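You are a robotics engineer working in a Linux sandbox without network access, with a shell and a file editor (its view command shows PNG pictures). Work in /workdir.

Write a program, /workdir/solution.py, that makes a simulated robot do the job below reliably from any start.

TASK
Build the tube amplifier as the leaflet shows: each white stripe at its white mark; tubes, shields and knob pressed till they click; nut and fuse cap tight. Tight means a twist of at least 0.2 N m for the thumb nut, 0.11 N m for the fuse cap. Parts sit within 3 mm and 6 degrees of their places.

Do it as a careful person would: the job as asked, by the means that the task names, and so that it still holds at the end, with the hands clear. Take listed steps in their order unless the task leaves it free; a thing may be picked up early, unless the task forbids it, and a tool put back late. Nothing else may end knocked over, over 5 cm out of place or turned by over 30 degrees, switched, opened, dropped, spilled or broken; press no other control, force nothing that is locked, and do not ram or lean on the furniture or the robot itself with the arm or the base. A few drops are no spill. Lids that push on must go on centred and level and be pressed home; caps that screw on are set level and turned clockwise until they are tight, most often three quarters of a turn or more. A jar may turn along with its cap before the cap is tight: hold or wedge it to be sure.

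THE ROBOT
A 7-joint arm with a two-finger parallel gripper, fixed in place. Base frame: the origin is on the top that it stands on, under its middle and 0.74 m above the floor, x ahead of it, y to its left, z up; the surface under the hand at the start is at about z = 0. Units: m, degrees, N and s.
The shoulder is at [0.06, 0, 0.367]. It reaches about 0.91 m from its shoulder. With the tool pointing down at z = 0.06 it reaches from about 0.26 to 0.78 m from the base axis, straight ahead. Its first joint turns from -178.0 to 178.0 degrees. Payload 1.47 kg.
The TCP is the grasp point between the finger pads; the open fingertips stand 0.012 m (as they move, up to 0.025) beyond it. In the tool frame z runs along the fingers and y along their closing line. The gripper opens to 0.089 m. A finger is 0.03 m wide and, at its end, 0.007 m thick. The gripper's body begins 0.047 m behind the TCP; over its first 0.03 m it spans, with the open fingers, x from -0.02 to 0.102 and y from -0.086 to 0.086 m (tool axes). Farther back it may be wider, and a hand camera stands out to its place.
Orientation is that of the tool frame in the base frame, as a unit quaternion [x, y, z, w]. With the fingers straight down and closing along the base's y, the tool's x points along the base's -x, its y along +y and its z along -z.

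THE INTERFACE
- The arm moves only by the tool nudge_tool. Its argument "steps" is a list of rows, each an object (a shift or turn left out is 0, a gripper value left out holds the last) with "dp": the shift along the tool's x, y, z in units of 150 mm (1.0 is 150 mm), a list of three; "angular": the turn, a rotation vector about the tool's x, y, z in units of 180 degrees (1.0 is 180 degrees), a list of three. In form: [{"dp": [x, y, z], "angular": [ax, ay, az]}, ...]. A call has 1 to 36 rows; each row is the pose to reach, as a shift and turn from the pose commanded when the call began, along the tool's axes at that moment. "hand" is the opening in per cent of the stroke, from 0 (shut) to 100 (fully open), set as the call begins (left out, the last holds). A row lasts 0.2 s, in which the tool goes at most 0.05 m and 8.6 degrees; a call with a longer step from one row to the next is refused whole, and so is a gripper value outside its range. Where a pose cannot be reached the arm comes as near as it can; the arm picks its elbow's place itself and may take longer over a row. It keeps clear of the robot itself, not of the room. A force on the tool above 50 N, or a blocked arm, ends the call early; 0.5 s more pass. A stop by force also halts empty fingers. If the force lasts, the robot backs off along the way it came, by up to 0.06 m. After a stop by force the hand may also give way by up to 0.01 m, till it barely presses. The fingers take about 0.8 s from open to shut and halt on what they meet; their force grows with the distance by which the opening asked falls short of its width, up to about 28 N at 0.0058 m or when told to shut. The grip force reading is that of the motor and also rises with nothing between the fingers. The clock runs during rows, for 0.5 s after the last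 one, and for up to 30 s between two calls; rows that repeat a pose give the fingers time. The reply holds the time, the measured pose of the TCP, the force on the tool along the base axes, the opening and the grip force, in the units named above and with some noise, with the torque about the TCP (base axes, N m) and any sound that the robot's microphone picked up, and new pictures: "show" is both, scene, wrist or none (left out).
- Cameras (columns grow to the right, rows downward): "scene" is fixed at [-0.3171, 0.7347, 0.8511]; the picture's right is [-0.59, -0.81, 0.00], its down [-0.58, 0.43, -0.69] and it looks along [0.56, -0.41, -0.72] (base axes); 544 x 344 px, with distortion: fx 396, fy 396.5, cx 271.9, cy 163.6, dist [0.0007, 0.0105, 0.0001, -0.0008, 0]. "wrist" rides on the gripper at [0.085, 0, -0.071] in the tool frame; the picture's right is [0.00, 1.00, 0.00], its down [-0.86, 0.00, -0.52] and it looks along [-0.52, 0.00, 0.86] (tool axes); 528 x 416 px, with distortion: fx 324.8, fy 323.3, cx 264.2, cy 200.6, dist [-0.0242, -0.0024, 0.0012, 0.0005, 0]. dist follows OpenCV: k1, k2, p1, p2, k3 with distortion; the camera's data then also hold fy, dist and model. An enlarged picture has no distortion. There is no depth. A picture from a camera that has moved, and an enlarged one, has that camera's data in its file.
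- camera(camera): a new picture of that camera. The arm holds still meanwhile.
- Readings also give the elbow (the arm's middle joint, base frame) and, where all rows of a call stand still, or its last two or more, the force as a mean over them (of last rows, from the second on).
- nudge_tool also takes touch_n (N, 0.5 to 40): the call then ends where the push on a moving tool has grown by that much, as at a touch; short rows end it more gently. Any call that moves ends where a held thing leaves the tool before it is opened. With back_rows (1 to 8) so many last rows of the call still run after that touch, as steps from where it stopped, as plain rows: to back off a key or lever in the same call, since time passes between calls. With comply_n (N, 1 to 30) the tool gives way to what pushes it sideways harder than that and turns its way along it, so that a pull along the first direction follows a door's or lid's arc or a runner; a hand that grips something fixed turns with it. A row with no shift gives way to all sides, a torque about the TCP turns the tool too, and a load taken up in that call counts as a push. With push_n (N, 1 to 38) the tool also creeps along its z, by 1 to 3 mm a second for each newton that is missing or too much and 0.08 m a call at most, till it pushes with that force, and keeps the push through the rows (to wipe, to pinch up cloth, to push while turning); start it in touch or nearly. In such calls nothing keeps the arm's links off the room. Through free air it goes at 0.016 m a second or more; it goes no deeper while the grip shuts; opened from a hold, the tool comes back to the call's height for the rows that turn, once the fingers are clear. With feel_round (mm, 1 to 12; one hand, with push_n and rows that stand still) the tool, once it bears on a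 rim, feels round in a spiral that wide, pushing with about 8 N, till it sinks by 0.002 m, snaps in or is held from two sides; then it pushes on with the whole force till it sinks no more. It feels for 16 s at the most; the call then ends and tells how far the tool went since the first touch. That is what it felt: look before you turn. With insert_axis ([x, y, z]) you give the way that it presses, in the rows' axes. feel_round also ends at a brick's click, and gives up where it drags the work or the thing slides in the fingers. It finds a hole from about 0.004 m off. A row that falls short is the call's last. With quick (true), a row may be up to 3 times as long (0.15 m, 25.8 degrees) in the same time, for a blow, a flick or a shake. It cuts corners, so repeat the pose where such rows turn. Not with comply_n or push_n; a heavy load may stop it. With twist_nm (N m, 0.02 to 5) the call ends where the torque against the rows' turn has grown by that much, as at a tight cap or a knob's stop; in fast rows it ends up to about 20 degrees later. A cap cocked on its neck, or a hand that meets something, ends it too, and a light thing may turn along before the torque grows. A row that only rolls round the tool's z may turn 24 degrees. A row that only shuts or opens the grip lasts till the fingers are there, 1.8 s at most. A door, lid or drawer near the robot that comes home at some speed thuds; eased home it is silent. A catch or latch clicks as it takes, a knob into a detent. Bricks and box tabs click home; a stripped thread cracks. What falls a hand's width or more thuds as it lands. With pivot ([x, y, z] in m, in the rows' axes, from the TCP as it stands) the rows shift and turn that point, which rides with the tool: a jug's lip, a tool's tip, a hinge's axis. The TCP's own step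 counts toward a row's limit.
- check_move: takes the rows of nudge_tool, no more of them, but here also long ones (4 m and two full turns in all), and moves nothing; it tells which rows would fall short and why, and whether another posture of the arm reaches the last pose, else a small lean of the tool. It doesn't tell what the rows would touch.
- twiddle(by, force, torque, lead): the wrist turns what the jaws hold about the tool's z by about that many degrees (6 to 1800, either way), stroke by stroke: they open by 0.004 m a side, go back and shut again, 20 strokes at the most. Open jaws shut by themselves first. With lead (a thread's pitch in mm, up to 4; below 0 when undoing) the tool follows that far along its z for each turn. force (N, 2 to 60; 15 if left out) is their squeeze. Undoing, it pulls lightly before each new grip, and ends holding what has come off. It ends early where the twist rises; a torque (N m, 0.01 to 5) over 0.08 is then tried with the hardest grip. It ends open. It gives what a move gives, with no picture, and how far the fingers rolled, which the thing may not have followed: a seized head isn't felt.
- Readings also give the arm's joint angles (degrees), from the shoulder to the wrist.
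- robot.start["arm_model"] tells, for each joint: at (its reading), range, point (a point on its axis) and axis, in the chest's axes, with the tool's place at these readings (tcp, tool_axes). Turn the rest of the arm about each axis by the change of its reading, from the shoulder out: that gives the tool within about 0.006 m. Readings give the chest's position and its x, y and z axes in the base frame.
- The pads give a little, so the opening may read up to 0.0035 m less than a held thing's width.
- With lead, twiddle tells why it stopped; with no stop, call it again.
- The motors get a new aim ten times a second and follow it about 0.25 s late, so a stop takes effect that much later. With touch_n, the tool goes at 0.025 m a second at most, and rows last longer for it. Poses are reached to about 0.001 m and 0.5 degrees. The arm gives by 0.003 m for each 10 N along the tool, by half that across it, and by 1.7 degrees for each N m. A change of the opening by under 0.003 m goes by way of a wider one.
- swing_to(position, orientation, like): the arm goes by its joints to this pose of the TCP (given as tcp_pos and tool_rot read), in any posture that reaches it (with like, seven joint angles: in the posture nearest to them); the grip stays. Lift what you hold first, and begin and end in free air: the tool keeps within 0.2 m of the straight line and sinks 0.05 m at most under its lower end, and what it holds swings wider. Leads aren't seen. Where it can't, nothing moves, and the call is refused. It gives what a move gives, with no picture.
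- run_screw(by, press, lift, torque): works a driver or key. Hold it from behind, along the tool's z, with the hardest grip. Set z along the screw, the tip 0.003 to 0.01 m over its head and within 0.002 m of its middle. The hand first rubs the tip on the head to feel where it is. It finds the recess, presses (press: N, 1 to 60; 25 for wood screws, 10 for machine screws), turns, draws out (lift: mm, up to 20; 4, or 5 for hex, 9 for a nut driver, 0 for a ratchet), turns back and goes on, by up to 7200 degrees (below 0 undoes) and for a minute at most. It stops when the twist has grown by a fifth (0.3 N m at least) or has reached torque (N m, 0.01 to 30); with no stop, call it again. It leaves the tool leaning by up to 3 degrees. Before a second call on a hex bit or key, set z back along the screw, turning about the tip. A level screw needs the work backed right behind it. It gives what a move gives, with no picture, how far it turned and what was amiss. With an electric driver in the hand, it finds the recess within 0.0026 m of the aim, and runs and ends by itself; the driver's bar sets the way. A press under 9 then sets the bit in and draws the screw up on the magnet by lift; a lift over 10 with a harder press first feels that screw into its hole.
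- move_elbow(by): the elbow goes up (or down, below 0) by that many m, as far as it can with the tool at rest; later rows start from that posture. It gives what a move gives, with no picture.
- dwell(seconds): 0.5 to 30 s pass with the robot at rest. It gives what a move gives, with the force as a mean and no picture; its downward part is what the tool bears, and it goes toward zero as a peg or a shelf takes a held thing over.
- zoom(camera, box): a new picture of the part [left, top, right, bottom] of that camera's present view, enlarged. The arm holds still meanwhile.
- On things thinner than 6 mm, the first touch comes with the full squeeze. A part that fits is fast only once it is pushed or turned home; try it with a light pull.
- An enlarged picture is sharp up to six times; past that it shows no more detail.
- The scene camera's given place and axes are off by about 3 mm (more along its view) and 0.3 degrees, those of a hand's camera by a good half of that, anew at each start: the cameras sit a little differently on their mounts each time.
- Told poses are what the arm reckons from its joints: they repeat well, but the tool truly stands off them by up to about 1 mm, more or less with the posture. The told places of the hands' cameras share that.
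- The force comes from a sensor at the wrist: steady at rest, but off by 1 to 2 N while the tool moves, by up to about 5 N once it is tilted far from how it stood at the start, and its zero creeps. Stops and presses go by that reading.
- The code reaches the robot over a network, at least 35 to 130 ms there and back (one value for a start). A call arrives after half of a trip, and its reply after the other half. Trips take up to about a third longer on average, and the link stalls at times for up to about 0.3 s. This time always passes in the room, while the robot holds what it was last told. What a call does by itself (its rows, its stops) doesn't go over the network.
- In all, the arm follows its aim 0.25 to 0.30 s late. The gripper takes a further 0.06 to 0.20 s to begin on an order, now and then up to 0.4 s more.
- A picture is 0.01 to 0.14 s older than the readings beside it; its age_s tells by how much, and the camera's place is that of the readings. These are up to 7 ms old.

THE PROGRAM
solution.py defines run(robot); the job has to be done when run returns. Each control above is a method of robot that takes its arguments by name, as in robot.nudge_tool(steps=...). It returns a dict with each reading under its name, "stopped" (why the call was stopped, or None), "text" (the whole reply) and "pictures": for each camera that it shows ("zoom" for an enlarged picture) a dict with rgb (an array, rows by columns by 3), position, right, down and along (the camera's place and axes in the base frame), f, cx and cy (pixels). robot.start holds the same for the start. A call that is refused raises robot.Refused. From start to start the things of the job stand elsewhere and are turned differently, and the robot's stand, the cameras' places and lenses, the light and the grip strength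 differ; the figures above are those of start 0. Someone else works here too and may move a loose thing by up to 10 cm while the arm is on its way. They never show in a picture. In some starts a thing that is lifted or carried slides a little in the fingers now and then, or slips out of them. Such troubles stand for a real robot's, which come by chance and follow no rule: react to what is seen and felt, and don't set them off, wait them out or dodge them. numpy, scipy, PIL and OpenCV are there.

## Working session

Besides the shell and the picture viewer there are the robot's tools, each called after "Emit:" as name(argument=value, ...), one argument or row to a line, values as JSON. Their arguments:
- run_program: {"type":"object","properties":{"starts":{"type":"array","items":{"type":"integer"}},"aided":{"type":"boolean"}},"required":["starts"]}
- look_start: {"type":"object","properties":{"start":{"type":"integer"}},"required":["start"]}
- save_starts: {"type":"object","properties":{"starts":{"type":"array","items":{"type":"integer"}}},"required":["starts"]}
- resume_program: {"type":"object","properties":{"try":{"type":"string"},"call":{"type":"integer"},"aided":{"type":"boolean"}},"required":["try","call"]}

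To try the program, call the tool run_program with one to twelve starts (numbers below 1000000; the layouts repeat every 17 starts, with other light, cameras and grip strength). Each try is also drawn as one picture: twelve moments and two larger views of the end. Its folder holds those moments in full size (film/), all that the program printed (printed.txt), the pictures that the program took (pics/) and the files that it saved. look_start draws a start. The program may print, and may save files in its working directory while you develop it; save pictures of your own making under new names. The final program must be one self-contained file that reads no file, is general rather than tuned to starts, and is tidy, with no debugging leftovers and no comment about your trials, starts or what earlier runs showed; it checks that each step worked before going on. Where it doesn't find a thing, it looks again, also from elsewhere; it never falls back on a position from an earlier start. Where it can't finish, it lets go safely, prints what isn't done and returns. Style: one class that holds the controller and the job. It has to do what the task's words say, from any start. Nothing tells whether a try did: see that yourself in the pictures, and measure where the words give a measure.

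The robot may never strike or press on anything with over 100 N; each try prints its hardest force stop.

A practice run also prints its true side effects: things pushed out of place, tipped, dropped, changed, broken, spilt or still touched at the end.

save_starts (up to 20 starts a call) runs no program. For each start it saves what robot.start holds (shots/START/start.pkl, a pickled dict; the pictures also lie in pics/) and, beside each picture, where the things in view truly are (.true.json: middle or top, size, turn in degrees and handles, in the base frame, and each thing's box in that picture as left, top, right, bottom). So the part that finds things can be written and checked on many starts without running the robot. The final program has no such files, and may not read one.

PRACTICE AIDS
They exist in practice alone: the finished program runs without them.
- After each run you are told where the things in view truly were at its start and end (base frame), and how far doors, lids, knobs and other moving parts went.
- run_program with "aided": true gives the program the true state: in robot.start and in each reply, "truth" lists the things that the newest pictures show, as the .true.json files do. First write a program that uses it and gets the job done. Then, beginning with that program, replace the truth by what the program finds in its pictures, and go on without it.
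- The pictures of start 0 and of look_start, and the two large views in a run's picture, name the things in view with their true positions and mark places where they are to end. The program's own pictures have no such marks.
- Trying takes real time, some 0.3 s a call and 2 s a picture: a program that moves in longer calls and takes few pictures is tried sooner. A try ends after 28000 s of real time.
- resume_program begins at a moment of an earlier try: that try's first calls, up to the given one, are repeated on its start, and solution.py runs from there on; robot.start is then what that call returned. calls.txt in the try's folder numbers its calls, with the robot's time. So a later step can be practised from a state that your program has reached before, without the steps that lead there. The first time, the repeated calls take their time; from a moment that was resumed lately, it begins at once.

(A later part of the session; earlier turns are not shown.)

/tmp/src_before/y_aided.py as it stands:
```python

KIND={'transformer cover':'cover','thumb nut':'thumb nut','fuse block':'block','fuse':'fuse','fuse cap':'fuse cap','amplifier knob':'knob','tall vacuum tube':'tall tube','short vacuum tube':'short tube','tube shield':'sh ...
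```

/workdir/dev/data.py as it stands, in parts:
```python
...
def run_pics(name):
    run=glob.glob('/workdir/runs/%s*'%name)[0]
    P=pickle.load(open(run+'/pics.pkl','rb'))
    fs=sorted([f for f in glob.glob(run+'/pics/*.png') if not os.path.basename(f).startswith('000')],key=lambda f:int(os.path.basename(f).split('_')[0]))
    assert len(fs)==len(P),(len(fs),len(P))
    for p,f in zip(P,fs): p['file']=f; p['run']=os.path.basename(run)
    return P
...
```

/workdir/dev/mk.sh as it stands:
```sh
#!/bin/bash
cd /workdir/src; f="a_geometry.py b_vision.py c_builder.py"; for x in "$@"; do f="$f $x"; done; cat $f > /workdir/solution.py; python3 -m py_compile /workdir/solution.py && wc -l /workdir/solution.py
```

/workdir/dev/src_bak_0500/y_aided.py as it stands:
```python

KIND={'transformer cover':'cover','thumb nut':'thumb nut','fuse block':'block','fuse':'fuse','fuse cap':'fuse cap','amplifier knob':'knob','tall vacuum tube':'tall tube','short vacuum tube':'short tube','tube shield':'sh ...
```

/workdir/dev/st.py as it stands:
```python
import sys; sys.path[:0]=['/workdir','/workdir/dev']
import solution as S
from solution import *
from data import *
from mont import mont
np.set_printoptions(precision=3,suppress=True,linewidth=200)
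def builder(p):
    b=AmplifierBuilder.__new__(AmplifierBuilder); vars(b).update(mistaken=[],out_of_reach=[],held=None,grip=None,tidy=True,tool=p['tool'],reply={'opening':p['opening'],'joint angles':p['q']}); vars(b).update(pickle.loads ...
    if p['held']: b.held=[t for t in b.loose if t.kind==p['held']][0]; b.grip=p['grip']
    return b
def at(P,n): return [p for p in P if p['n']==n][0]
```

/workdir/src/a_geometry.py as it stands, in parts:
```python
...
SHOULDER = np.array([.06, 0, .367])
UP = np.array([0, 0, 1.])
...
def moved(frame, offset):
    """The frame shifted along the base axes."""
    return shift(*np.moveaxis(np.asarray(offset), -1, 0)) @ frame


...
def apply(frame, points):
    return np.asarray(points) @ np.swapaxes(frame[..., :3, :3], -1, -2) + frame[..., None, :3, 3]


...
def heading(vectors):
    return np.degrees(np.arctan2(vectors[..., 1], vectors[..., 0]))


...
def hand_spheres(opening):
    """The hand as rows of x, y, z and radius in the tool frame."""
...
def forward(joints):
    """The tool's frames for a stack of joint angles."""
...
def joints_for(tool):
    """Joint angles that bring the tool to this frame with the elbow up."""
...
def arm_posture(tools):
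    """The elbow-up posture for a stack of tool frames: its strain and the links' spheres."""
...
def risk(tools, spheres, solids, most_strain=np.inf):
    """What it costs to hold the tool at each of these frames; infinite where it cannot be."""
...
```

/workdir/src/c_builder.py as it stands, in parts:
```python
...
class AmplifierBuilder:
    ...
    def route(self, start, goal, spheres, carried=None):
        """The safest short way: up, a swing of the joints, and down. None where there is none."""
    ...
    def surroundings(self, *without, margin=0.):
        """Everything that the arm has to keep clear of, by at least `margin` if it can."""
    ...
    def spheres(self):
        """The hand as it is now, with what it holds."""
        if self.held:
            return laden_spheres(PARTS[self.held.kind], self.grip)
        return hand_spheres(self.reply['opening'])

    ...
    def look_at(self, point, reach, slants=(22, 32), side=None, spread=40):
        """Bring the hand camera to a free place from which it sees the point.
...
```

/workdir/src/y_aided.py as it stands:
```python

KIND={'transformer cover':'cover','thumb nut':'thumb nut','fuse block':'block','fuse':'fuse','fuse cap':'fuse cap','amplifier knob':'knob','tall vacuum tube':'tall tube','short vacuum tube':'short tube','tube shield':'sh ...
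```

Emit:
run_program(
  starts=[184,201,175,178,185,173,183,186],
  aided=true,
)

```text
start 184: the program ran to its end; ended at 881 s after 593 calls; force stops 0; side effects: none; picture: runs/037_start184/film.png
truly, at the start (base frame, m): amplifier chassis middle [0.324, -0.105, 0.06], turned -135.0 degrees; transformer cover middle [0.185, -0.47, 0.029], turned -36.0 degrees; tall vacuum tube middle [0.616, 0.103, 0.056], turned -94.0 degrees; tall vacuum tube middle [0.225, 0.139, 0.017], turned 46.0 degrees; short vacuum tube middle [0.593, 0.037, 0.042], turned -84.0 degrees; short vacuum tube middle [0.323, 0.157, 0.037], turned 0.0 degrees; tube shield middle [0.611, 0.239, 0.039], turned 27.0 degrees; tube shield middle [0.445, 0.257, 0.039], turned -175.0 degrees; thumb nut middle [0.133, -0.201, 0.007], turned -63.0 degrees; fuse cap middle [0.249, -0.361, 0.013], turned -90.0 degrees; amplifier knob middle [0.064, -0.41, 0.009], turned -87.0 degrees; leaflet middle [0.52, -0.261, 0.133], turned -136.0 degrees
truly, at the end (base frame, m): amplifier chassis middle [0.322, -0.104, 0.06], turned -135.0 degrees; transformer cover middle [0.289, -0.187, 0.079], turned 46.0 degrees; tall vacuum tube middle [0.363, -0.122, 0.102], turned -135.0 degrees; tall vacuum tube middle [0.414, -0.071, 0.102], turned -135.0 degrees; short vacuum tube middle [0.359, -0.016, 0.088], turned -132.0 degrees; short vacuum tube middle [0.308, -0.067, 0.088], turned -134.0 degrees; tube shield middle [0.359, -0.016, 0.089], turned -48.0 degrees; tube shield middle [0.308, -0.067, 0.089], turned 137.0 degrees; thumb nut middle [0.289, -0.187, 0.115], turned 33.0 degrees; fuse cap middle [0.257, -0.104, 0.075], turned -55.0 degrees; amplifier knob middle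 [0.216, -0.145, 0.062], turned -135.0 degrees; leaflet middle [0.52, -0.261, 0.133], turned -136.0 degrees; tube holder middle [0.571, 0.081, 0.009], turned -109.0 degrees
All done.
cpu 76 MB 428 calls 593 pics 115 robot time 881.4

start 201: the program ran to its end; ended at 890 s after 609 calls; force stops 0; side effects: none; picture: runs/037_start201/film.png
truly, at the start (base frame, m): amplifier chassis middle [0.324, -0.105, 0.06], turned -135.0 degrees; transformer cover middle [0.185, -0.47, 0.029], turned -36.0 degrees; tall vacuum tube middle [0.616, 0.103, 0.056], turned -94.0 degrees; tall vacuum tube middle [0.225, 0.139, 0.017], turned 46.0 degrees; short vacuum tube middle [0.593, 0.037, 0.042], turned -84.0 degrees; short vacuum tube middle [0.323, 0.157, 0.037], turned 0.0 degrees; tube shield middle [0.611, 0.239, 0.039], turned 27.0 degrees; tube shield middle [0.445, 0.257, 0.039], turned -175.0 degrees; thumb nut middle [0.133, -0.201, 0.007], turned -63.0 degrees; fuse cap middle [0.249, -0.361, 0.013], turned -90.0 degrees; amplifier knob middle [0.064, -0.41, 0.009], turned -87.0 degrees; leaflet middle [0.52, -0.261, 0.133], turned -136.0 degrees
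truly, at the end (base frame, m): amplifier chassis middle [0.323, -0.105, 0.06], turned -134.0 degrees; transformer cover middle [0.292, -0.188, 0.079], turned -134.0 degrees; tall vacuum tube middle [0.364, -0.123, 0.102], turned -133.0 degrees; tall vacuum tube middle [0.415, -0.071, 0.102], turned -135.0 degrees; short vacuum tube middle [0.359, -0.017, 0.088], turned -133.0 degrees; short vacuum tube middle [0.309, -0.068, 0.088], turned -134.0 degrees; tube shield middle [0.359, -0.017, 0.089], turned 13.0 degrees; tube shield middle [0.309, -0.068, 0.089], turned 140.0 degrees; thumb nut middle [0.292, -0.188, 0.115], turned 33.0 degrees; fuse cap middle [0.258, -0.105, 0.075], turned -50.0 degrees; amplifier knob middle [0.218, -0.147, 0.062], turned -134.0 degrees; leaflet middle [0.52, -0.261, 0.133], turned -136.0 degrees; tube holder middle [0.571, 0.081, 0.009], turned -109.0 degrees; fuse block middle [0.072, -0.157, 0.007], turned -140.0 degrees
cover: the fingers did not close on it
All done.
cpu 83 MB 419 calls 609 pics 130 robot time 890.2

start 175: the program ran to its end; ended at 1089 s after 556 calls; force stops 0; side effects: none; picture: runs/037_start175/film.png
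truly, at the start (base frame, m): amplifier chassis middle [0.325, -0.098, 0.06], turned -126.0 degrees; transformer cover middle [0.142, -0.408, 0.029], turned -19.0 degrees; tall vacuum tube middle [0.74, 0.167, 0.017], turned 111.0 degrees; tall vacuum tube middle [0.332, 0.144, 0.017], turned -38.0 degrees; short vacuum tube middle [0.592, 0.077, 0.042], turned -127.0 degrees; short vacuum tube middle [0.403, 0.285, 0.037], turned -19.0 degrees; tube shield middle [0.719, 0.204, 0.039], turned -2.0 degrees; tube shield middle [0.641, 0.263, 0.039], turned 148.0 degrees; thumb nut middle [0.219, 0.007, 0.007], turned 134.0 degrees; fuse cap middle [0.159, -0.246, 0.013], turned -90.0 degrees
truly, at the end (base frame, m): amplifier chassis middle [0.316, -0.097, 0.06], turned -131.0 degrees; transformer cover middle [0.29, -0.183, 0.079], turned 49.0 degrees; tall vacuum tube middle [0.74, 0.167, 0.017], turned 111.0 degrees; tall vacuum tube middle [0.332, 0.144, 0.017], turned -38.0 degrees; short vacuum tube middle [0.592, 0.077, 0.042], turned -127.0 degrees; short vacuum tube middle [0.403, 0.285, 0.037], turned -19.0 degrees; tube shield middle [0.719, 0.204, 0.039], turned -2.0 degrees; tube shield middle [0.641, 0.263, 0.039], turned 148.0 degrees; thumb nut middle [0.289, -0.183, 0.117], turned -58.0 degrees; fuse cap middle [0.159, -0.246, 0.013], turned -90.0 degrees
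thumb nut: it does not get tight
Not done: thumb nut, fuse, fuse cap, knob, tall tube, tall tube, short tube, short tube, shield, shield
cpu 376 MB 447 calls 556 pics 151 robot time 1089.0

start 178: the program ran to its end; ended at 1057 s after 732 calls; force stops 0; side effects: none; picture: runs/037_start178/film.png
truly, at the start (base frame, m): amplifier chassis middle [0.284, -0.035, 0.06], turned -130.0 degrees; transformer cover middle [0.24, -0.452, 0.029], turned -60.0 degrees; tall vacuum tube middle [0.6, 0.258, 0.017], turned -81.0 degrees; tall vacuum tube middle [0.4, 0.127, 0.017], turned 29.0 degrees; short vacuum tube middle [0.593, 0.013, 0.037], turned -10.0 degrees; short vacuum tube middle [0.461, 0.235, 0.015], turned 65.0 degrees; tube shield middle [0.489, -0.042, 0.039], turned 151.0 degrees; tube shield middle [0.707, 0.011, 0.039], turned 115.0 degrees; thumb nut middle [0.194, -0.223, 0.007], turned 138.0 degrees; fuse cap middle [0.335, -0.172, 0.013], turned -76.0 degrees; amplifier knob middle [0.225, -0.318, 0.009], turned -61.0 degrees; leaflet middle [0.558, -0.233, 0.133], turned -135.0 degrees
truly, at the end (base frame, m): amplifier chassis middle [0.283, -0.035, 0.06], turned -130.0 degrees; transformer cover middle [0.258, -0.121, 0.079], turned -130.0 degrees; tall vacuum tube middle [0.326, -0.049, 0.102], turned -130.0 degrees; tall vacuum tube middle [0.372, 0.006, 0.102], turned -130.0 degrees; short vacuum tube middle [0.266, 0.001, 0.088], turned -130.0 degrees; short vacuum tube middle [0.312, 0.056, 0.088], turned -129.0 degrees; tube shield middle [0.266, 0.001, 0.089], turned 141.0 degrees; tube shield middle [0.312, 0.056, 0.089], turned 75.0 degrees; thumb nut middle [0.259, -0.121, 0.115], turned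 179.0 degrees; fuse cap middle [0.219, -0.041, 0.075], turned -56.0 degrees; amplifier knob middle [0.181, -0.085, 0.062], turned -129.0 degrees; tube holder middle [0.544, 0.127, 0.009], turned -133.0 degrees; leaflet middle [0.558, -0.233, 0.133], turned -135.0 degrees
All done.
cpu 66 MB 444 calls 732 pics 116 robot time 1056.8

start 185: the program ran to its end; ended at 934 s after 668 calls; force stops 0; side effects: none; picture: runs/037_start185/film.png
truly, at the start (base frame, m): amplifier chassis middle [0.292, 0.134, 0.06], turned -23.0 degrees; transformer cover middle [0.342, -0.189, 0.029], turned -23.0 degrees; fuse middle [0.482, -0.005, 0.016], turned -30.0 degrees; tall vacuum tube middle [0.105, 0.525, 0.017], turned 136.0 degrees; tall vacuum tube middle [0.092, 0.278, 0.017], turned -7.0 degrees; short vacuum tube middle [0.126, 0.374, 0.037], turned 35.0 degrees; short vacuum tube middle [0.13, 0.463, 0.037], turned 101.0 degrees; tube shield middle [-0.057, 0.411, 0.039], turned -62.0 degrees; tube shield middle [-0.006, 0.47, 0.039], turned 142.0 degrees; thumb nut middle [0.544, -0.051, 0.007], turned -43.0 degrees; fuse cap middle [0.52, 0.049, 0.013], turned 8.0 degrees; amplifier knob middle [0.483, -0.24, 0.009], turned 171.0 degrees; leaflet middle [0.474, 0.312, 0.133], turned -46.0 degrees; fuse block middle [0.482, -0.005, 0.007], turned -30.0 degrees
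truly, at the end (base frame, m): amplifier chassis middle [0.289, 0.132, 0.06], turned -25.0 degrees; transformer cover middle [0.379, 0.13, 0.079], turned -25.0 degrees; tall vacuum tube middle [0.292, 0.177, 0.102], turned -27.0 degrees; tall vacuum tube middle [0.227, 0.207, 0.102], turned -24.0 degrees; short vacuum tube middle [0.194, 0.136, 0.088], turned -25.0 degrees; short vacuum tube middle [0.259, 0.106, 0.088], turned -25.0 degrees; tube shield middle [0.259, 0.106, 0.089], turned -48.0 degrees; tube shield middle [0.194, 0.136, 0.089], turned 146.0 degrees; thumb nut middle [0.378, 0.13, 0.115], turned 105.0 degrees; fuse cap middle [0.311, 0.071, 0.075], turned 156.0 degrees; amplifier knob middle [0.364, 0.046, 0.062], turned -24.0 degrees; leaflet middle [0.474, 0.312, 0.133], turned -46.0 degrees; tube holder middle [-0.016, 0.25, 0.009], turned -8.0 degrees; fuse block middle [0.482, -0.005, 0.007], turned -30.0 degrees
All done.
cpu 72 MB 447 calls 668 pics 122 robot time 933.9

start 173: the program ran to its end; ended at 1186 s after 804 calls; force stops 0; side effects: none; picture: runs/037_start173/film.png
truly, at the start (base frame, m): amplifier chassis middle [0.259, -0.105, 0.06], turned -142.0 degrees; transformer cover middle [0.13, -0.333, 0.029], turned -139.0 degrees; tall vacuum tube middle [0.64, -0.049, 0.017], turned -151.0 degrees; tall vacuum tube middle [0.409, 0.087, 0.056], turned -177.0 degrees; short vacuum tube middle [0.516, -0.038, 0.037], turned 109.0 degrees; short vacuum tube middle [0.558, 0.217, 0.037], turned 7.0 degrees; tube shield middle [0.296, 0.184, 0.039], turned 37.0 degrees; tube shield middle [0.465, 0.253, 0.039], turned -88.0 degrees; thumb nut middle [0.406, -0.16, 0.007], turned -6.0 degrees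; fuse cap middle [0.227, -0.398, 0.013], turned 28.0 degrees; amplifier knob middle [0.078, -0.385, 0.009], turned 118.0 degrees; leaflet middle [0.483, -0.302, 0.133], turned -137.0 degrees; tube holder middle [0.455, 0.068, 0.009], turned -157.0 degrees
truly, at the end (base frame, m): amplifier chassis middle [0.266, -0.111, 0.06], turned -137.0 degrees; transformer cover middle [0.231, -0.193, 0.079], turned 43.0 degrees; tall vacuum tube middle [0.359, -0.081, 0.102], turned -138.0 degrees; tall vacuum tube middle [0.306, -0.131, 0.102], turned -137.0 degrees; short vacuum tube middle [0.253, -0.073, 0.088], turned -136.0 degrees; short vacuum tube middle [0.306, -0.024, 0.088], turned -137.0 degrees; tube shield middle [0.253, -0.073, 0.089], turned 31.0 degrees; tube shield middle [0.306, -0.024, 0.089], turned -125.0 degrees; thumb nut middle [0.23, -0.193, 0.115], turned -37.0 degrees; fuse cap middle [0.201, -0.108, 0.075], turned 146.0 degrees; amplifier knob middle [0.158, -0.148, 0.062], turned -138.0 degrees; tube holder middle [0.454, 0.068, 0.009], turned -157.0 degrees; leaflet middle [0.483, -0.302, 0.133], turned -137.0 degrees; fuse block middle [0.098, -0.255, 0.007], turned -136.0 degrees
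cover: the fingers did not close on it
All done.
cpu 139 MB 443 calls 804 pics 183 robot time 1186.3

start 183: the program ran to its end; ended at 1256 s after 848 calls; force stops 0; side effects: none; picture: runs/037_start183/film.png
truly, at the start (base frame, m): amplifier chassis middle [0.272, -0.058, 0.06], turned -126.0 degrees; transformer cover middle [0.15, -0.367, 0.029], turned 97.0 degrees; tall vacuum tube middle [0.616, 0.166, 0.017], turned 134.0 degrees; tall vacuum tube middle [0.524, -0.105, 0.017], turned -42.0 degrees; short vacuum tube middle [0.645, 0.093, 0.015], turned 57.0 degrees; short vacuum tube middle [0.412, 0.154, 0.037], turned 123.0 degrees; tube shield middle [0.594, 0.26, 0.039], turned -50.0 degrees; tube shield middle [0.639, -0.023, 0.039], turned 116.0 degrees; thumb nut middle [0.091, -0.447, 0.007], turned 147.0 degrees; fuse cap middle [0.328, -0.201, 0.013], turned -104.0 degrees; amplifier knob middle [-0.016, -0.299, 0.009], turned -84.0 degrees; leaflet middle [0.522, -0.268, 0.133], turned -135.0 degrees
truly, at the end (base frame, m): amplifier chassis middle [0.288, -0.065, 0.06], turned -117.0 degrees; transformer cover middle [0.282, -0.154, 0.079], turned 63.0 degrees; tall vacuum tube middle [0.332, -0.07, 0.102], turned -119.0 degrees; tall vacuum tube middle [0.365, -0.006, 0.102], turned -118.0 degrees; short vacuum tube middle [0.295, 0.029, 0.088], turned -119.0 degrees; short vacuum tube middle [0.263, -0.035, 0.088], turned -115.0 degrees; tube shield middle [0.295, 0.029, 0.089], turned -151.0 degrees; tube shield middle [0.263, -0.035, 0.089], turned 99.0 degrees; thumb nut middle [0.283, -0.155, 0.115], turned -127.0 degrees; fuse cap middle [0.226, -0.086, 0.075], turned -127.0 degrees; amplifier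 knob middle [0.2, -0.137, 0.062], turned -116.0 degrees; tube holder middle [0.509, 0.092, 0.009], turned -133.0 degrees; leaflet middle [0.524, -0.269, 0.133], turned -135.0 degrees
shield: it slipped out of the fingers
All done.
cpu 110 MB 449 calls 848 pics 171 robot time 1255.8

start 186: the program ran to its end; ended at 1401 s after 865 calls; force stops 0; side effects: none; picture: runs/037_start186/film.png
truly, at the start (base frame, m): amplifier chassis middle [0.217, 0.295, 0.06], turned -89.0 degrees; transformer cover middle [0.299, 0.029, 0.029], turned -179.0 degrees; tall vacuum tube middle [0.329, 0.642, 0.018], turned -56.0 degrees; tall vacuum tube middle [0.122, 0.495, 0.017], turned -90.0 degrees; short vacuum tube middle [0.353, 0.533, 0.037], turned -141.0 degrees; short vacuum tube middle [0.082, 0.638, 0.037], turned -27.0 degrees; tube shield middle [0.349, 0.605, 0.039], turned 171.0 degrees; tube shield middle [0.354, 0.335, 0.039], turned 114.0 degrees; thumb nut middle [0.356, -0.063, 0.007], turned 67.0 degrees; fuse cap middle [0.326, -0.165, 0.013], turned 138.0 degrees; amplifier knob middle [0.199, -0.1, 0.009], turned 15.0 degrees; leaflet middle [0.506, 0.237, 0.133], turned -90.0 degrees; fuse block middle [0.222, -0.028, 0.007], turned -82.0 degrees
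truly, at the end (base frame, m): amplifier chassis middle [0.217, 0.295, 0.06], turned -89.0 degrees; transformer cover middle [0.254, 0.214, 0.079], turned -90.0 degrees; tall vacuum tube middle [0.329, 0.642, 0.018], turned -56.0 degrees; tall vacuum tube middle [0.122, 0.495, 0.017], turned -90.0 degrees; short vacuum tube middle [0.353, 0.533, 0.037], turned -141.0 degrees; short vacuum tube middle [0.082, 0.638, 0.037], turned -27.0 degrees; tube shield middle [0.349, 0.605, 0.039], turned 171.0 degrees; tube shield middle [0.354, 0.335, 0.039], turned 114.0 degrees; thumb nut middle [0.254, 0.213, 0.115], turned -121.0 degrees; fuse cap middle [0.171, 0.248, 0.075], turned 88.0 degrees; amplifier knob middle [0.141, -0.164, 0.009], turned 1.0 degrees; fuse block middle [0.222, -0.028, 0.007], turned -82.0 degrees; leaflet middle [0.506, 0.237, 0.133], turned -90.0 degrees
dev time limit
knob: the fingers did not close on it
knob: the arm met something
knob: the arm met something
696 set_aside/take/travel 7 {'hand': 48.['the forearm leant on something, up to 35 N', 'stopped in r
 697 take/travel/swing 0  t1128 p 175.0 -['the forearm leant on something, up to 29 N', 'stopped: the
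 698 recover/rise 3  t1129 p 173.9 -143.3['the forearm leant on something, up to 4 N']

cpu 407 MB 424 calls 866 pics 233 robot time 1401.1
```

```bash
cd /workdir; grep -n '=====' runs/037_start175/log.txt; awk '/===== thumb nut/{f=1} f' runs/037_start175/log.txt | cut -c1-250 | head -120
```

```text
190:===== cover [ 0.1417 -0.4083  0.    ] upright
231:===== thumb nut [0.219  0.0068 0.    ] upright
===== thumb nut [0.219  0.0068 0.    ] upright
215 choose/has_posture/ask check ['every row is in reach']
216 choose/has_posture/ask check ['every row is in reach']
plan   7.8/16
217 take/travel 3 {'hand': 43.82} t355 p 320.7 34.1 119.8 F -0.4 0.4 0.2 Mz 0.04 o39.3 q 6 5 0 150 2 49 -55 
218 take/travel/swing 0  t357 p 342.9 17.9 119.7 F 0.0 0.4 0.6 Mz 0.03 o39.3 q 7 3 -3 153 -2 41 -4 
219 take/travel 3  t358 p 247.1 11.4 117.0 F -0.4 0.4 0.8 Mz 0.02 o39.3 q 7 -14 -2 172 -4 38 -2 
220 take/check_place zoom
check_place thumb nut [0.6438 0.7143] like 0.79 moved [ 0.4 -0.4  0. ] axis [0. 0. 1.]
221 require_reach/can_follow/ask check ['every row is in reach']
222 take/grasp 3  t360 p 229.1 8.2 56.4 F -0.1 0.6 0.7 Mz 0.04 o39.3 q 6 5 -3 174 -4 18 -3 
223 take/grasp 6 {'touch_n': 5} t362 p 223.3 7.2 30.7 F 0.1 0.3 0.6 Mz 0.03 o39.3 q 7 14 -4 172 -6 9 -1 
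224 take/grasp/fingers 1 {'hand': 0.0} t363 p 223.8 7.4 31.3 F -0.4 0.3 0.4 Mz 0.02 o27.1 q 7 14 -4 173 -6 9 -1 
225 take/lift 5  t365 p 223.7 7.3 64.9 F 0.5 0.2 -0.4 Mz 0.01 o27.1 q 7 1 -4 175 -6 20 -1 
226 take/lift 2  t366 p 223.8 7.1 121.0 F -0.1 0.4 -0.2 Mz 0.02 o27.1 q 4 -20 0 176 -3 40 -3 
227 mount/bring/travel 4  t368 p 331.7 12.3 210.8 F -0.5 0.3 -0.6 Mz 0.03 o27.1 q 4 -15 0 152 -2 60 -5 
228 bring/travel/swing 0  t370 p 338.1 -204.1 210.7 F -0.2 0.7 0.0 Mz 0.04 o27.1 q -28 -8 -1 146 -19 51 -50 
229 mount/bring/travel 1  t370 p 310.7 -183.0 210.1 F 0.1 0.3 0.0 Mz 0.02 o27.1 q -27 -14 -1 152 -18 51 -50 
230 mount/bring/check_grip zoom
check_grip thumb nut [-2.5  0.   1.5] [ 0. -0.  0.]
231 mount/bring camera
check_chassis 0.32 [0.1 0.7] 0.30
232 require_reach/can_follow/ask check ['every row is in reach']
233 mount/bring/approach 2  t372 p 312.8 -180.8 166.9 F 0.1 0.4 0.3 Mz 0.02 o27.1 q -27 -7 -1 154 -22 42 -45 
234 mount/bring/approach 1 {'touch_n': 6} t373 p 313.2 -181.9 158.0 F -0.2 0.3 0.1 Mz 0.03 o27.1 q -28 -5 -1 154 -22 41 -45 
235 press_home/lower/lower 10 {'touch_n': 4} t375 p 312.2 -182.2 148.8 F -0.3 0.4 -0.1 Mz 0.04 o27.1 q -28 -4 -1 155 -23 38 -44 ['stopped in row 7: the force on the tool changed by as much a']
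height thumb nut 8.7 False [ 0.8 -0.1]
236 mount/press_home/press_home 3 {'push_n': 8, 'feel_round': 3} t391 p 311.5 -182.0 143.6 F 0.2 -0.2 0.4 Mz 0.05 o27.1 q -27 -4 -2 156 -25 36 -43 ['the tool went since the first touch: [-0.0003, 0.0007, -0.0014]', 'stopped in row 3: it sank and bear
height thumb nut 3.5 False [ 1.1 -0.1]
237 free_turn/can_follow/ask check ['would fall short: row 24, 25, 26, 27 (row 24: joint 7 at its end (1 is at the shoulder); short by 0.001 m and 25.0 degrees; another posture of the arm reaches the last po']
238 free_turn/can_follow/ask check ['would fall short: row 24, 25, 26, 27 (row 24: joint 7 at its end (1 is at the shoulder); short by 0.001 m and 27.0 degrees; another posture of the arm reaches the last po']
239 free_turn/can_follow/ask check ['would fall short: row 24, 25, 26, 27 (row 24: joint 7 at its end (1 is at the shoulder); short by 0.001 m and 29.0 degrees; another posture of the arm reaches the last po']
240 free_turn/can_follow/ask check ['would fall short: row 23, 24, 25, 26 (row 23: joint 7 at its end (1 is at the shoulder); short by 0.001 m and 32.0 degrees; another posture of the arm reaches the last po']
241 free_turn/can_follow/ask check ['would fall short: row 24, 25 (row 24: joint 7 at its end (1 is at the shoulder); short by 0.001 m and 26.0 degrees; another posture of the arm reaches the last pose)']
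242 free_turn/can_follow/ask check ['would fall short: row 24 (row 24: joint 7 at its end (1 is at the shoulder); short by 0.001 m and 28.0 degrees; another posture of the arm reaches the last pose)']
243 free_turn/can_follow/ask check ['every row is in reach']
244 free_turn/can_follow/ask check ['every row is in reach']
245 mount/screw/roll 21 {'comply_n': 2, 'twist_nm': 0.27} t397 p 302.2 -189.7 143.1 F 3.9 -0.9 0.6 Mz -0.01 o27.1 q -34 -7 -10 162 32 28 68 
246 mount/screw/resists_a_pull 1  t398 p 302.2 -189.6 143.1 F 5.9 -3.3 -6.2 Mz -0.02 o27.1 q -34 -7 -10 162 32 28 68 
247 mount/screw/resists_a_pull 1  t399 p 302.2 -189.6 143.1 F 5.9 -3.3 -6.3 Mz -0.03 o27.1 q -34 -7 -10 162 32 28 68 
248 mount/screw/fingers 1 {'hand': 39.33} t401 p 302.2 -189.7 143.1 F 0.0 0.5 0.2 Mz 0.0 o35.3 q -34 -7 -10 162 32 28 68 
249 mount/screw 14 {'quick': True} t404 p 300.3 -177.9 143.1 F 0.3 0.7 0.1 Mz -0.01 o35.3 q -25 -13 -21 171 -51 9 -117 
250 mount/screw/fingers 1 {'hand': 0.0} t405 p 301.7 -177.9 143.5 F 2.3 2.9 1.7 Mz 0.03 o27.7 q -25 -13 -21 171 -51 9 -117 
251 mount/screw/roll 31 {'comply_n': 2, 'twist_nm': 0.27} t412 p 301.8 -192.5 143.1 F -7.0 1.1 0.2 Mz 0.08 o27.7 q -30 -5 -14 158 21 33 65 
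252 mount/screw/fingers 1 {'hand': 39.33} t414 p 301.7 -192.4 143.1 F 0.1 1.0 0.5 Mz 0.0 o34.7 q -30 -5 -14 158 21 33 65 
253 mount/screw 13 {'quick': True} t417 p 306.7 -181.6 144.9 F 0.2 0.2 0.2 Mz -0.01 o34.7 q -23 -12 -23 170 -54 8 -114 
254 mount/screw/fingers 1 {'hand': 0.0} t418 p 304.8 -183.7 143.5 F -3.2 -3.2 0.5 Mz -0.05 o28.1 q -24 -11 -23 170 -55 8 -113 
255 mount/screw/roll 31 {'comply_n': 2, 'twist_nm': 0.27} t425 p 295.0 -186.1 143.0 F 4.0 -8.8 -1.0 Mz -0.05 o28.1 q -26 -12 -13 169 57 15 71 
256 mount/screw/fingers 1 {'hand': 39.33} t426 p 295.0 -186.2 142.9 F 0.1 0.8 0.4 Mz -0.03 o34.7 q -26 -12 -13 169 57 15 71 
257 mount/screw 15 {'quick': True} t430 p 297.9 -174.7 141.1 F -4.2 -0.4 -0.5 Mz -0.1 o35.6 q -24 -13 -22 172 -52 9 -115 
258 mount/screw/fingers 1 {'hand': 0.0} t431 p 294.4 -177.1 141.5 F -15.5 -6.4 3.7 Mz -0.17 o26.7 q -25 -13 -22 172 -53 10 -115 
259 mount/screw/roll 31 {'comply_n': 2, 'twist_nm': 0.27} t439 p 291.8 -192.6 140.8 F -6.7 3.4 0.2 Mz 0.08 o27.1 q -30 -8 -16 163 28 27 70 
260 mount/screw/fingers 1 {'hand': 39.33} t440 p 291.8 -192.7 140.9 F 0.0 0.8 0.3 Mz 0.0 o35.3 q -30 -8 -16 163 28 27 70 
261 mount/screw 14 {'quick': True} t444 p 301.8 -182.3 142.8 F -0.5 0.9 -0.1 Mz -0.05 o35.6 q -22 -12 -24 170 -53 9 -114 
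262 mount/screw/fingers 1 {'hand': 0.0} t445 p 298.4 -184.3 143.1 F -9.1 -4.6 4.0 Mz -0.04 o26.7 q -23 -12 -24 170 -53 10 -114 
263 mount/screw/roll 31 {'comply_n': 2, 'twist_nm': 0.27} t452 p 288.7 -185.8 142.8 F 1.0 -9.6 0.0 Mz -0.06 o27.1 q -24 -14 -14 170 66 13 70 
264 mount/screw/fingers 1 {'hand': 39.33} t454 p 288.7 -185.8 142.8 F 0.2 0.7 0.0 Mz -0.03 o35.3 q -24 -14 -14 170 66 13 70 
265 mount/screw 15 {'quick': True} t458 p 292.0 -174.8 138.1 F -6.5 -0.5 0.8 Mz -0.11 o36.3 q -25 -13 -22 172 -54 8 -115 
266 mount/screw/fingers 1 {'hand': 0.0} t459 p 291.7 -176.7 137.2 F -5.4 -8.9 -2.2 Mz -0.1 o28.1 q -26 -12 -22 172 -55 8 -114 
267 mount/screw/roll 31 {'comply_n': 2, 'twist_nm': 0.27} t466 p 289.3 -191.7 136.9 F -4.7 2.9 0.2 Mz 0.07 o28.1 q -30 -7 -15 163 27 27 71 
268 mount/screw/fingers 1 {'hand': 39.33} t468 p 289.3 -191.6 136.8 F 0.2 0.6 0.3 Mz 0.01 o34.7 q -30 -7 -15 163 27 27 71 
269 mount/screw 14 {'quick': True} t472 p 296.5 -182.2 141.8 F -0.4 0.6 -0.1 Mz 0.01 o34.7 q -24 -12 -25 171 -58 8 -112 
270 mount/screw/fingers 1 {'hand': 0.0} t473 p 295.3 -182.8 141.4 F -2.8 -2.5 0.1 Mz 0.0 o27.1 q -24 -12 -25 171 -58 8 -112 
271 mount/screw/roll 31 {'comply_n': 2, 'twist_nm': 0.27} t480 p 286.6 -185.4 140.4 F 3.4 -9.3 -0.6 Mz -0.06 o27.1 q -26 -13 -15 170 52 16 72 
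272 mount/screw/fingers 1 {'hand': 39.33} t482 p 286.6 -185.5 140.3 F 0.0 0.6 0.4 Mz -0.01 o34.3 q -26 -13 -15 170 52 16 72 
273 mount/screw 15 {'quick': True} t485 p 289.2 -175.3 139.5 F -4.7 -0.1 -1.0 Mz -0.06 o35.3 q -24 -14 -24 173 -56 9 -115 
274 mount/screw/fingers 1 {'hand': 0.0} t486 p 285.9 -177.2 140.2 F -14.7 -5.7 3.8 Mz -0.14 o27.1 q -25 -14 -25 173 -57 9 -114 
275 mount/screw/roll 31 {'comply_n': 2, 'twist_nm': 0.27} t494 p 283.6 -190.7 139.6 F -5.5 2.1 0.5 Mz 0.05 o27.1 q -30 -10 -17 165 29 26 69 
276 mount/screw/fingers 1 {'hand': 39.33} t495 p 283.6 -190.6 139.6 F -0.3 0.5 0.1 Mz -0.01 o35.3 q -30 -10 -17 165 29 26 69 
277 mount/screw 14 {'quick': True} t500 p 292.2 -180.9 141.3 F 0.1 0.4 0.4 Mz 0.0 o35.3 q -23 -13 -26 172 -58 9 -113 
278 mount/screw/fingers 1 {'hand': 0.0} t501 p 289.3 -182.9 141.3 F -8.3 -3.5 4.1 Mz -0.03 o26.7 q -23 -14 -26 172 -58 10 -113 
279 mount/screw/roll 31 {'comply_n': 2, 'twist_nm': 0.27} t508 p 279.1 -184.4 140.6 F -2.7 -6.7 0.3 Mz -0.03 o27.1 q -26 -14 -16 171 57 16 70 
280 mount/screw/fingers 1 {'hand': 39.33} t510 p 279.1 -184.4 140.6 F -0.2 0.6 0.4 Mz -0.02 o35.3 q -26 -14 -16 171 57 16 70 
281 mount/screw 15 {'quick': True} t513 p 284.6 -174.4 138.8 F -8.5 -1.4 1.1 Mz -0.08 o37.0 q -25 -14 -24 173 -56 10 -115 
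282 mount/screw/fingers 1 {'hand': 0.0} t514 p 285.4 -176.2 138.3 F -8.9 -6.7 0.1 Mz -0.08 o27.1 q -25 -14 -24 173 -57 10 -114 
283 screw/let_go/fingers 1 {'hand': 43.93} t516 p 285.3 -176.2 138.2 F -0.3 0.6 0.3 Mz 0.01 o39.3 q -26 -14 -24 173 -57 9 -114 
284 mount/screw/let_go 4  t518 p 288.1 -176.3 210.0 F 0.1 0.7 0.1 Mz 0.01 o39.3 q -15 -39 -27 172 -39 34 -129 
thumb nut: it does not get tight
285 recover/rise 2  t520 p 287.4 -176.1 230.0 F 0.0 0.6 0.1 Mz 0.01 o39.3 q -14 -44 -26 171 -37 40 -130 
check_chassis 0.00 [-102.9 -101.6] -24.68
286 sweep/look_at/travel 1 {'hand': 78.65} t551 p 287.4 -176.2 229.7 F -0.1 0.0 0.3 Mz 0.02 o70.3 q -14 -43 -26 171 -37 40 -130 
287 look_at/travel/swing 0  t553 p 340.8 -201.8 230.1 F -0.2 0.5 0.3 Mz 0.02 o70.3 q -34 -16 -2 150 -1 45 -140 
288 sweep/look_at/travel 2  t554 p 341.1 -201.5 173.9 F -0.1 0.6 0.7 Mz 0.03 o70.3 q -33 -7 -3 153 0 34 -140 
289 recover/search/sweep camera
290 sweep/look_at/travel 2 {'hand': 78.65} t556 p 340.8 -201.0 243.9 F 0.0 0.2 0.2 Mz 0.03 o70.3 q -32 -17 -3 149 -1 48 -140 
291 look_at/travel/swing 0  t562 p 289.6 -53.9 244.2 F -0.3 0.2 0.2 Mz 0.04 o70.3 q -16 -19 1 149 2 74 148 
292 recover/search/sweep camera
293 sweep/look_at/travel 1 {'hand': 78.65} t563 p 289.6 -54.0 244.2 F -0.3 0.4 0.2 Mz 0.04 o70.3 q -16 -19 1 149 2 74 148 
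294 look_at/travel/swing 0  t566 p 197.3 -360.5 244.3 F 0.0 0.6 0.3 Mz 0.02 o70.3 q -66 -9 -3 141 0 48 21 
295 sweep/look_at/travel 2  t568 p 198.0 -361.1 175.0 F 0.0 -0.1 0.3 Mz 0.03 o70.3 q -65 0 -4 146 0 34 21 
296 recover/search/sweep camera
297 sweep/look_at/travel 1 {'hand': 78.65} t569 p 198.0 -360.7 214.0 F -0.2 0.5 0.4 Mz 0.02 o70.3 q -65 -6 -4 144 -1 41 22 
298 look_at/travel/swing 0  t571 p 476.6 -142.0 213.6 F -0.1 0.0 0.1 Mz 0.02 o70.3 q -20 4 1 132 0 44 -3 
299 recover/search/sweep camera
300 sweep/look_at/travel 5 {'hand': 78.65} t573 p 305.3 -98.3 193.8 F -0.3 0.1 0.2 Mz 0.02 o70.3 q -21 -18 -1 158 0 52 -8 
301 recover/search/sweep camera
302 sweep/look_at/travel 1 {'hand': 78.65} t575 p 306.4 -98.4 213.8 F -0.5 0.1 0.3 Mz 0.02 o70.3 q -21 -21 -1 156 0 57 -8 
303 look_at/travel/swing 0  t577 p 402.1 -130.8 214.0 F -0.2 0.2 0.6 Mz 0.03 o70.3 q -20 -9 0 148 0 42 -81 
304 recover/search/sweep camera
stock 6 0.75 missing ['thumb nut', 'shield']
305 sweep/look_at/travel 5 {'hand': 78.65} t584 p 417.1 14.1 255.0 F -0.1 0.0 0.1 Mz 0.03 o70.3 q -10 -16 12 146 4 50 -61 
306 recover/search/sweep camera
307 sweep/look_at/travel 5 {'hand': 78.65} t586 p 318.6 -123.4 214.7 F 0.1 0.3 0.5 Mz 0.03 o70.3 q -25 -26 -1 162 0 45 -70 
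308 recover/search/sweep camera
309 sweep/look_at/travel 1 {'hand': 78.65} t587 p 320.3 -123.5 215.1 F 0.0 0.2 0.3 Mz 0.03 o70.3 q -25 -26 0 162 -1 44 -70 
310 recover/search/sweep camera
311 sweep/look_at/travel 1 {'hand': 78.65} t588 p 320.2 -123.6 215.2 F 0.0 0.3 0.3 Mz 0.03 o70.3 q -25 -26 0 162 -1 44 -70 
312 look_at/travel/swing 0  t590 p 386.8 97.1 214.4 F 0.1 0.5 0.1 Mz 0.03 o70.3 q 16 -14 0 152 0 42 -104 
313 recover/search/sweep camera
314 sweep/look_at/travel 1 {'hand': 78.65} t591 p 386.6 95.8 249.6 F -0.1 0.0 0.2 Mz 0.02 o70.3 q 16 -19 0 150 0 49 -104 
315 look_at/travel/swing 0  t593 p 203.8 -155.9 248.7 F -0.3 0.3 0.2 Mz 0.03 o70.3 q -50 -25 -2 153 4 76 -24 
316 recover/search/sweep camera
317 sweep/look_at/travel 1 {'hand': 78.65} t594 p 204.2 -155.8 248.7 F 0.0 0.2 0.4 Mz 0.04 o70.3 q -50 -25 -2 153 4 76 -24 
318 look_at/travel/swing 0  t596 p 399.5 -283.8 247.7 F -0.6 0.5 0.2 Mz 0.02 o70.3 q -37 1 -3 130 0 49 -85 
319 sweep/look_at/travel 1  t598 p 399.0 -283.7 215.3 F 0.0 0.2 0.6 Mz 0.02 o70.3 q -37 4 -3 132 0 44 -85 
320 recover/search/sweep camera
321 sweep/look_at/travel 2 {'hand': 78.65} t599 p 398.8 -282.7 263.6 F 0.0 0.2 0.3 Mz 0.02 o70.3 q -36 -1 -4 129 0 52 -84 
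322 look_at/travel/swing 0  t601 p 231.0 -226.1 262.6 F 0.1 0.3 0.6 Mz 0.03 o70.3 q -52 -22 -1 148 -1 66 -142 
323 recover/search/sweep camera
324 sweep/look_at/travel 1 {'hand': 78.65} t602 p 230.9 -225.4 292.9 F -0.5 0.0 0.0 Mz 0.01 o70.3 q -51 -25 -1 145 -1 72 -141 
```

```bash
cd /workdir; dev/mk.sh y_aided.py >/dev/null; cat > dev/t1.py <<'E'
from st import *
import time
P=run_pics('037_start175')
p=at(P,289); b=builder(p)
q=np.array([-14,-44,-26,171,-37,40,-130.]); b.tool=forward(q[None])[0]; b.reply={'opening':.039,'joint angles':q}
print(b.tool, joints_for(b.tool))
print('risk',risk(b.tool[None],hand_spheres(.07),b.surroundings(margin=.035),12), arm_posture(b.tool[None])[0], risk(b.tool[None],hand_spheres(.07),[],12))
def travel(goal,opening=None):
    t=time.time(); way=b.route(b.tool,goal,np.vstack([b.spheres(),hand_spheres(opening)])); print(goal[:3,3],joints_for(goal).round(),way and way.cost,time.time()-t)
    if way is None: raise RuntimeError
b.travel=travel
spot=apply(b.chassis,[(-.05,0,.063)])[0]
for side in (-110,0,110): print(b.look_at(spot,.21,(25,),heading(spot-SHOULDER)+side))
for up in (0,.02,.04,.08,.13):
    t=moved(b.tool,up*UP)[None]; print(up,arm_posture(t)[0],risk(t,hand_spheres(.07),[],12),joints_for(t[0]).round())
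E
python3 dev/t1.py
```

```text
[[-0.493  0.855  0.16   0.291]
 [ 0.826  0.518 -0.223 -0.177]
 [-0.274  0.022 -0.962  0.234]
 [ 0.     0.     0.     1.   ]] [ -35.537  -41.396    0.583  172.813   -8.711   33.817 -149.477]
risk [inf] [1.775] [inf]
[ 0.351 -0.06   0.181] [-12. -18.  -0. 163.  -0.  36. 108.] 0.6 0.3326859474182129
True
[ 0.359 -0.06   0.181] [-11. -16.  -0. 161.  -0.  35.   4.] 0.6 0.33515167236328125
True
[ 0.355 -0.052  0.181] [ -10.  -17.   -0.  162.   -0.   35. -115.] 0.6 0.3286306858062744
True
0 [1.775] [inf] [ -36.  -41.    1.  173.   -9.   34. -149.]
0.02 [1.268] [inf] [ -35.  -45.    1.  171.   -8.   39. -150.]
0.04 [0.817] [inf] [ -35.  -47.    1.  169.   -7.   44. -151.]
0.08 [0.307] [inf] [ -34.  -50.    1.  163.   -6.   52. -152.]
0.13 [0.325] [inf] [ -34.  -52.    1.  156.   -6.   61. -153.]
```

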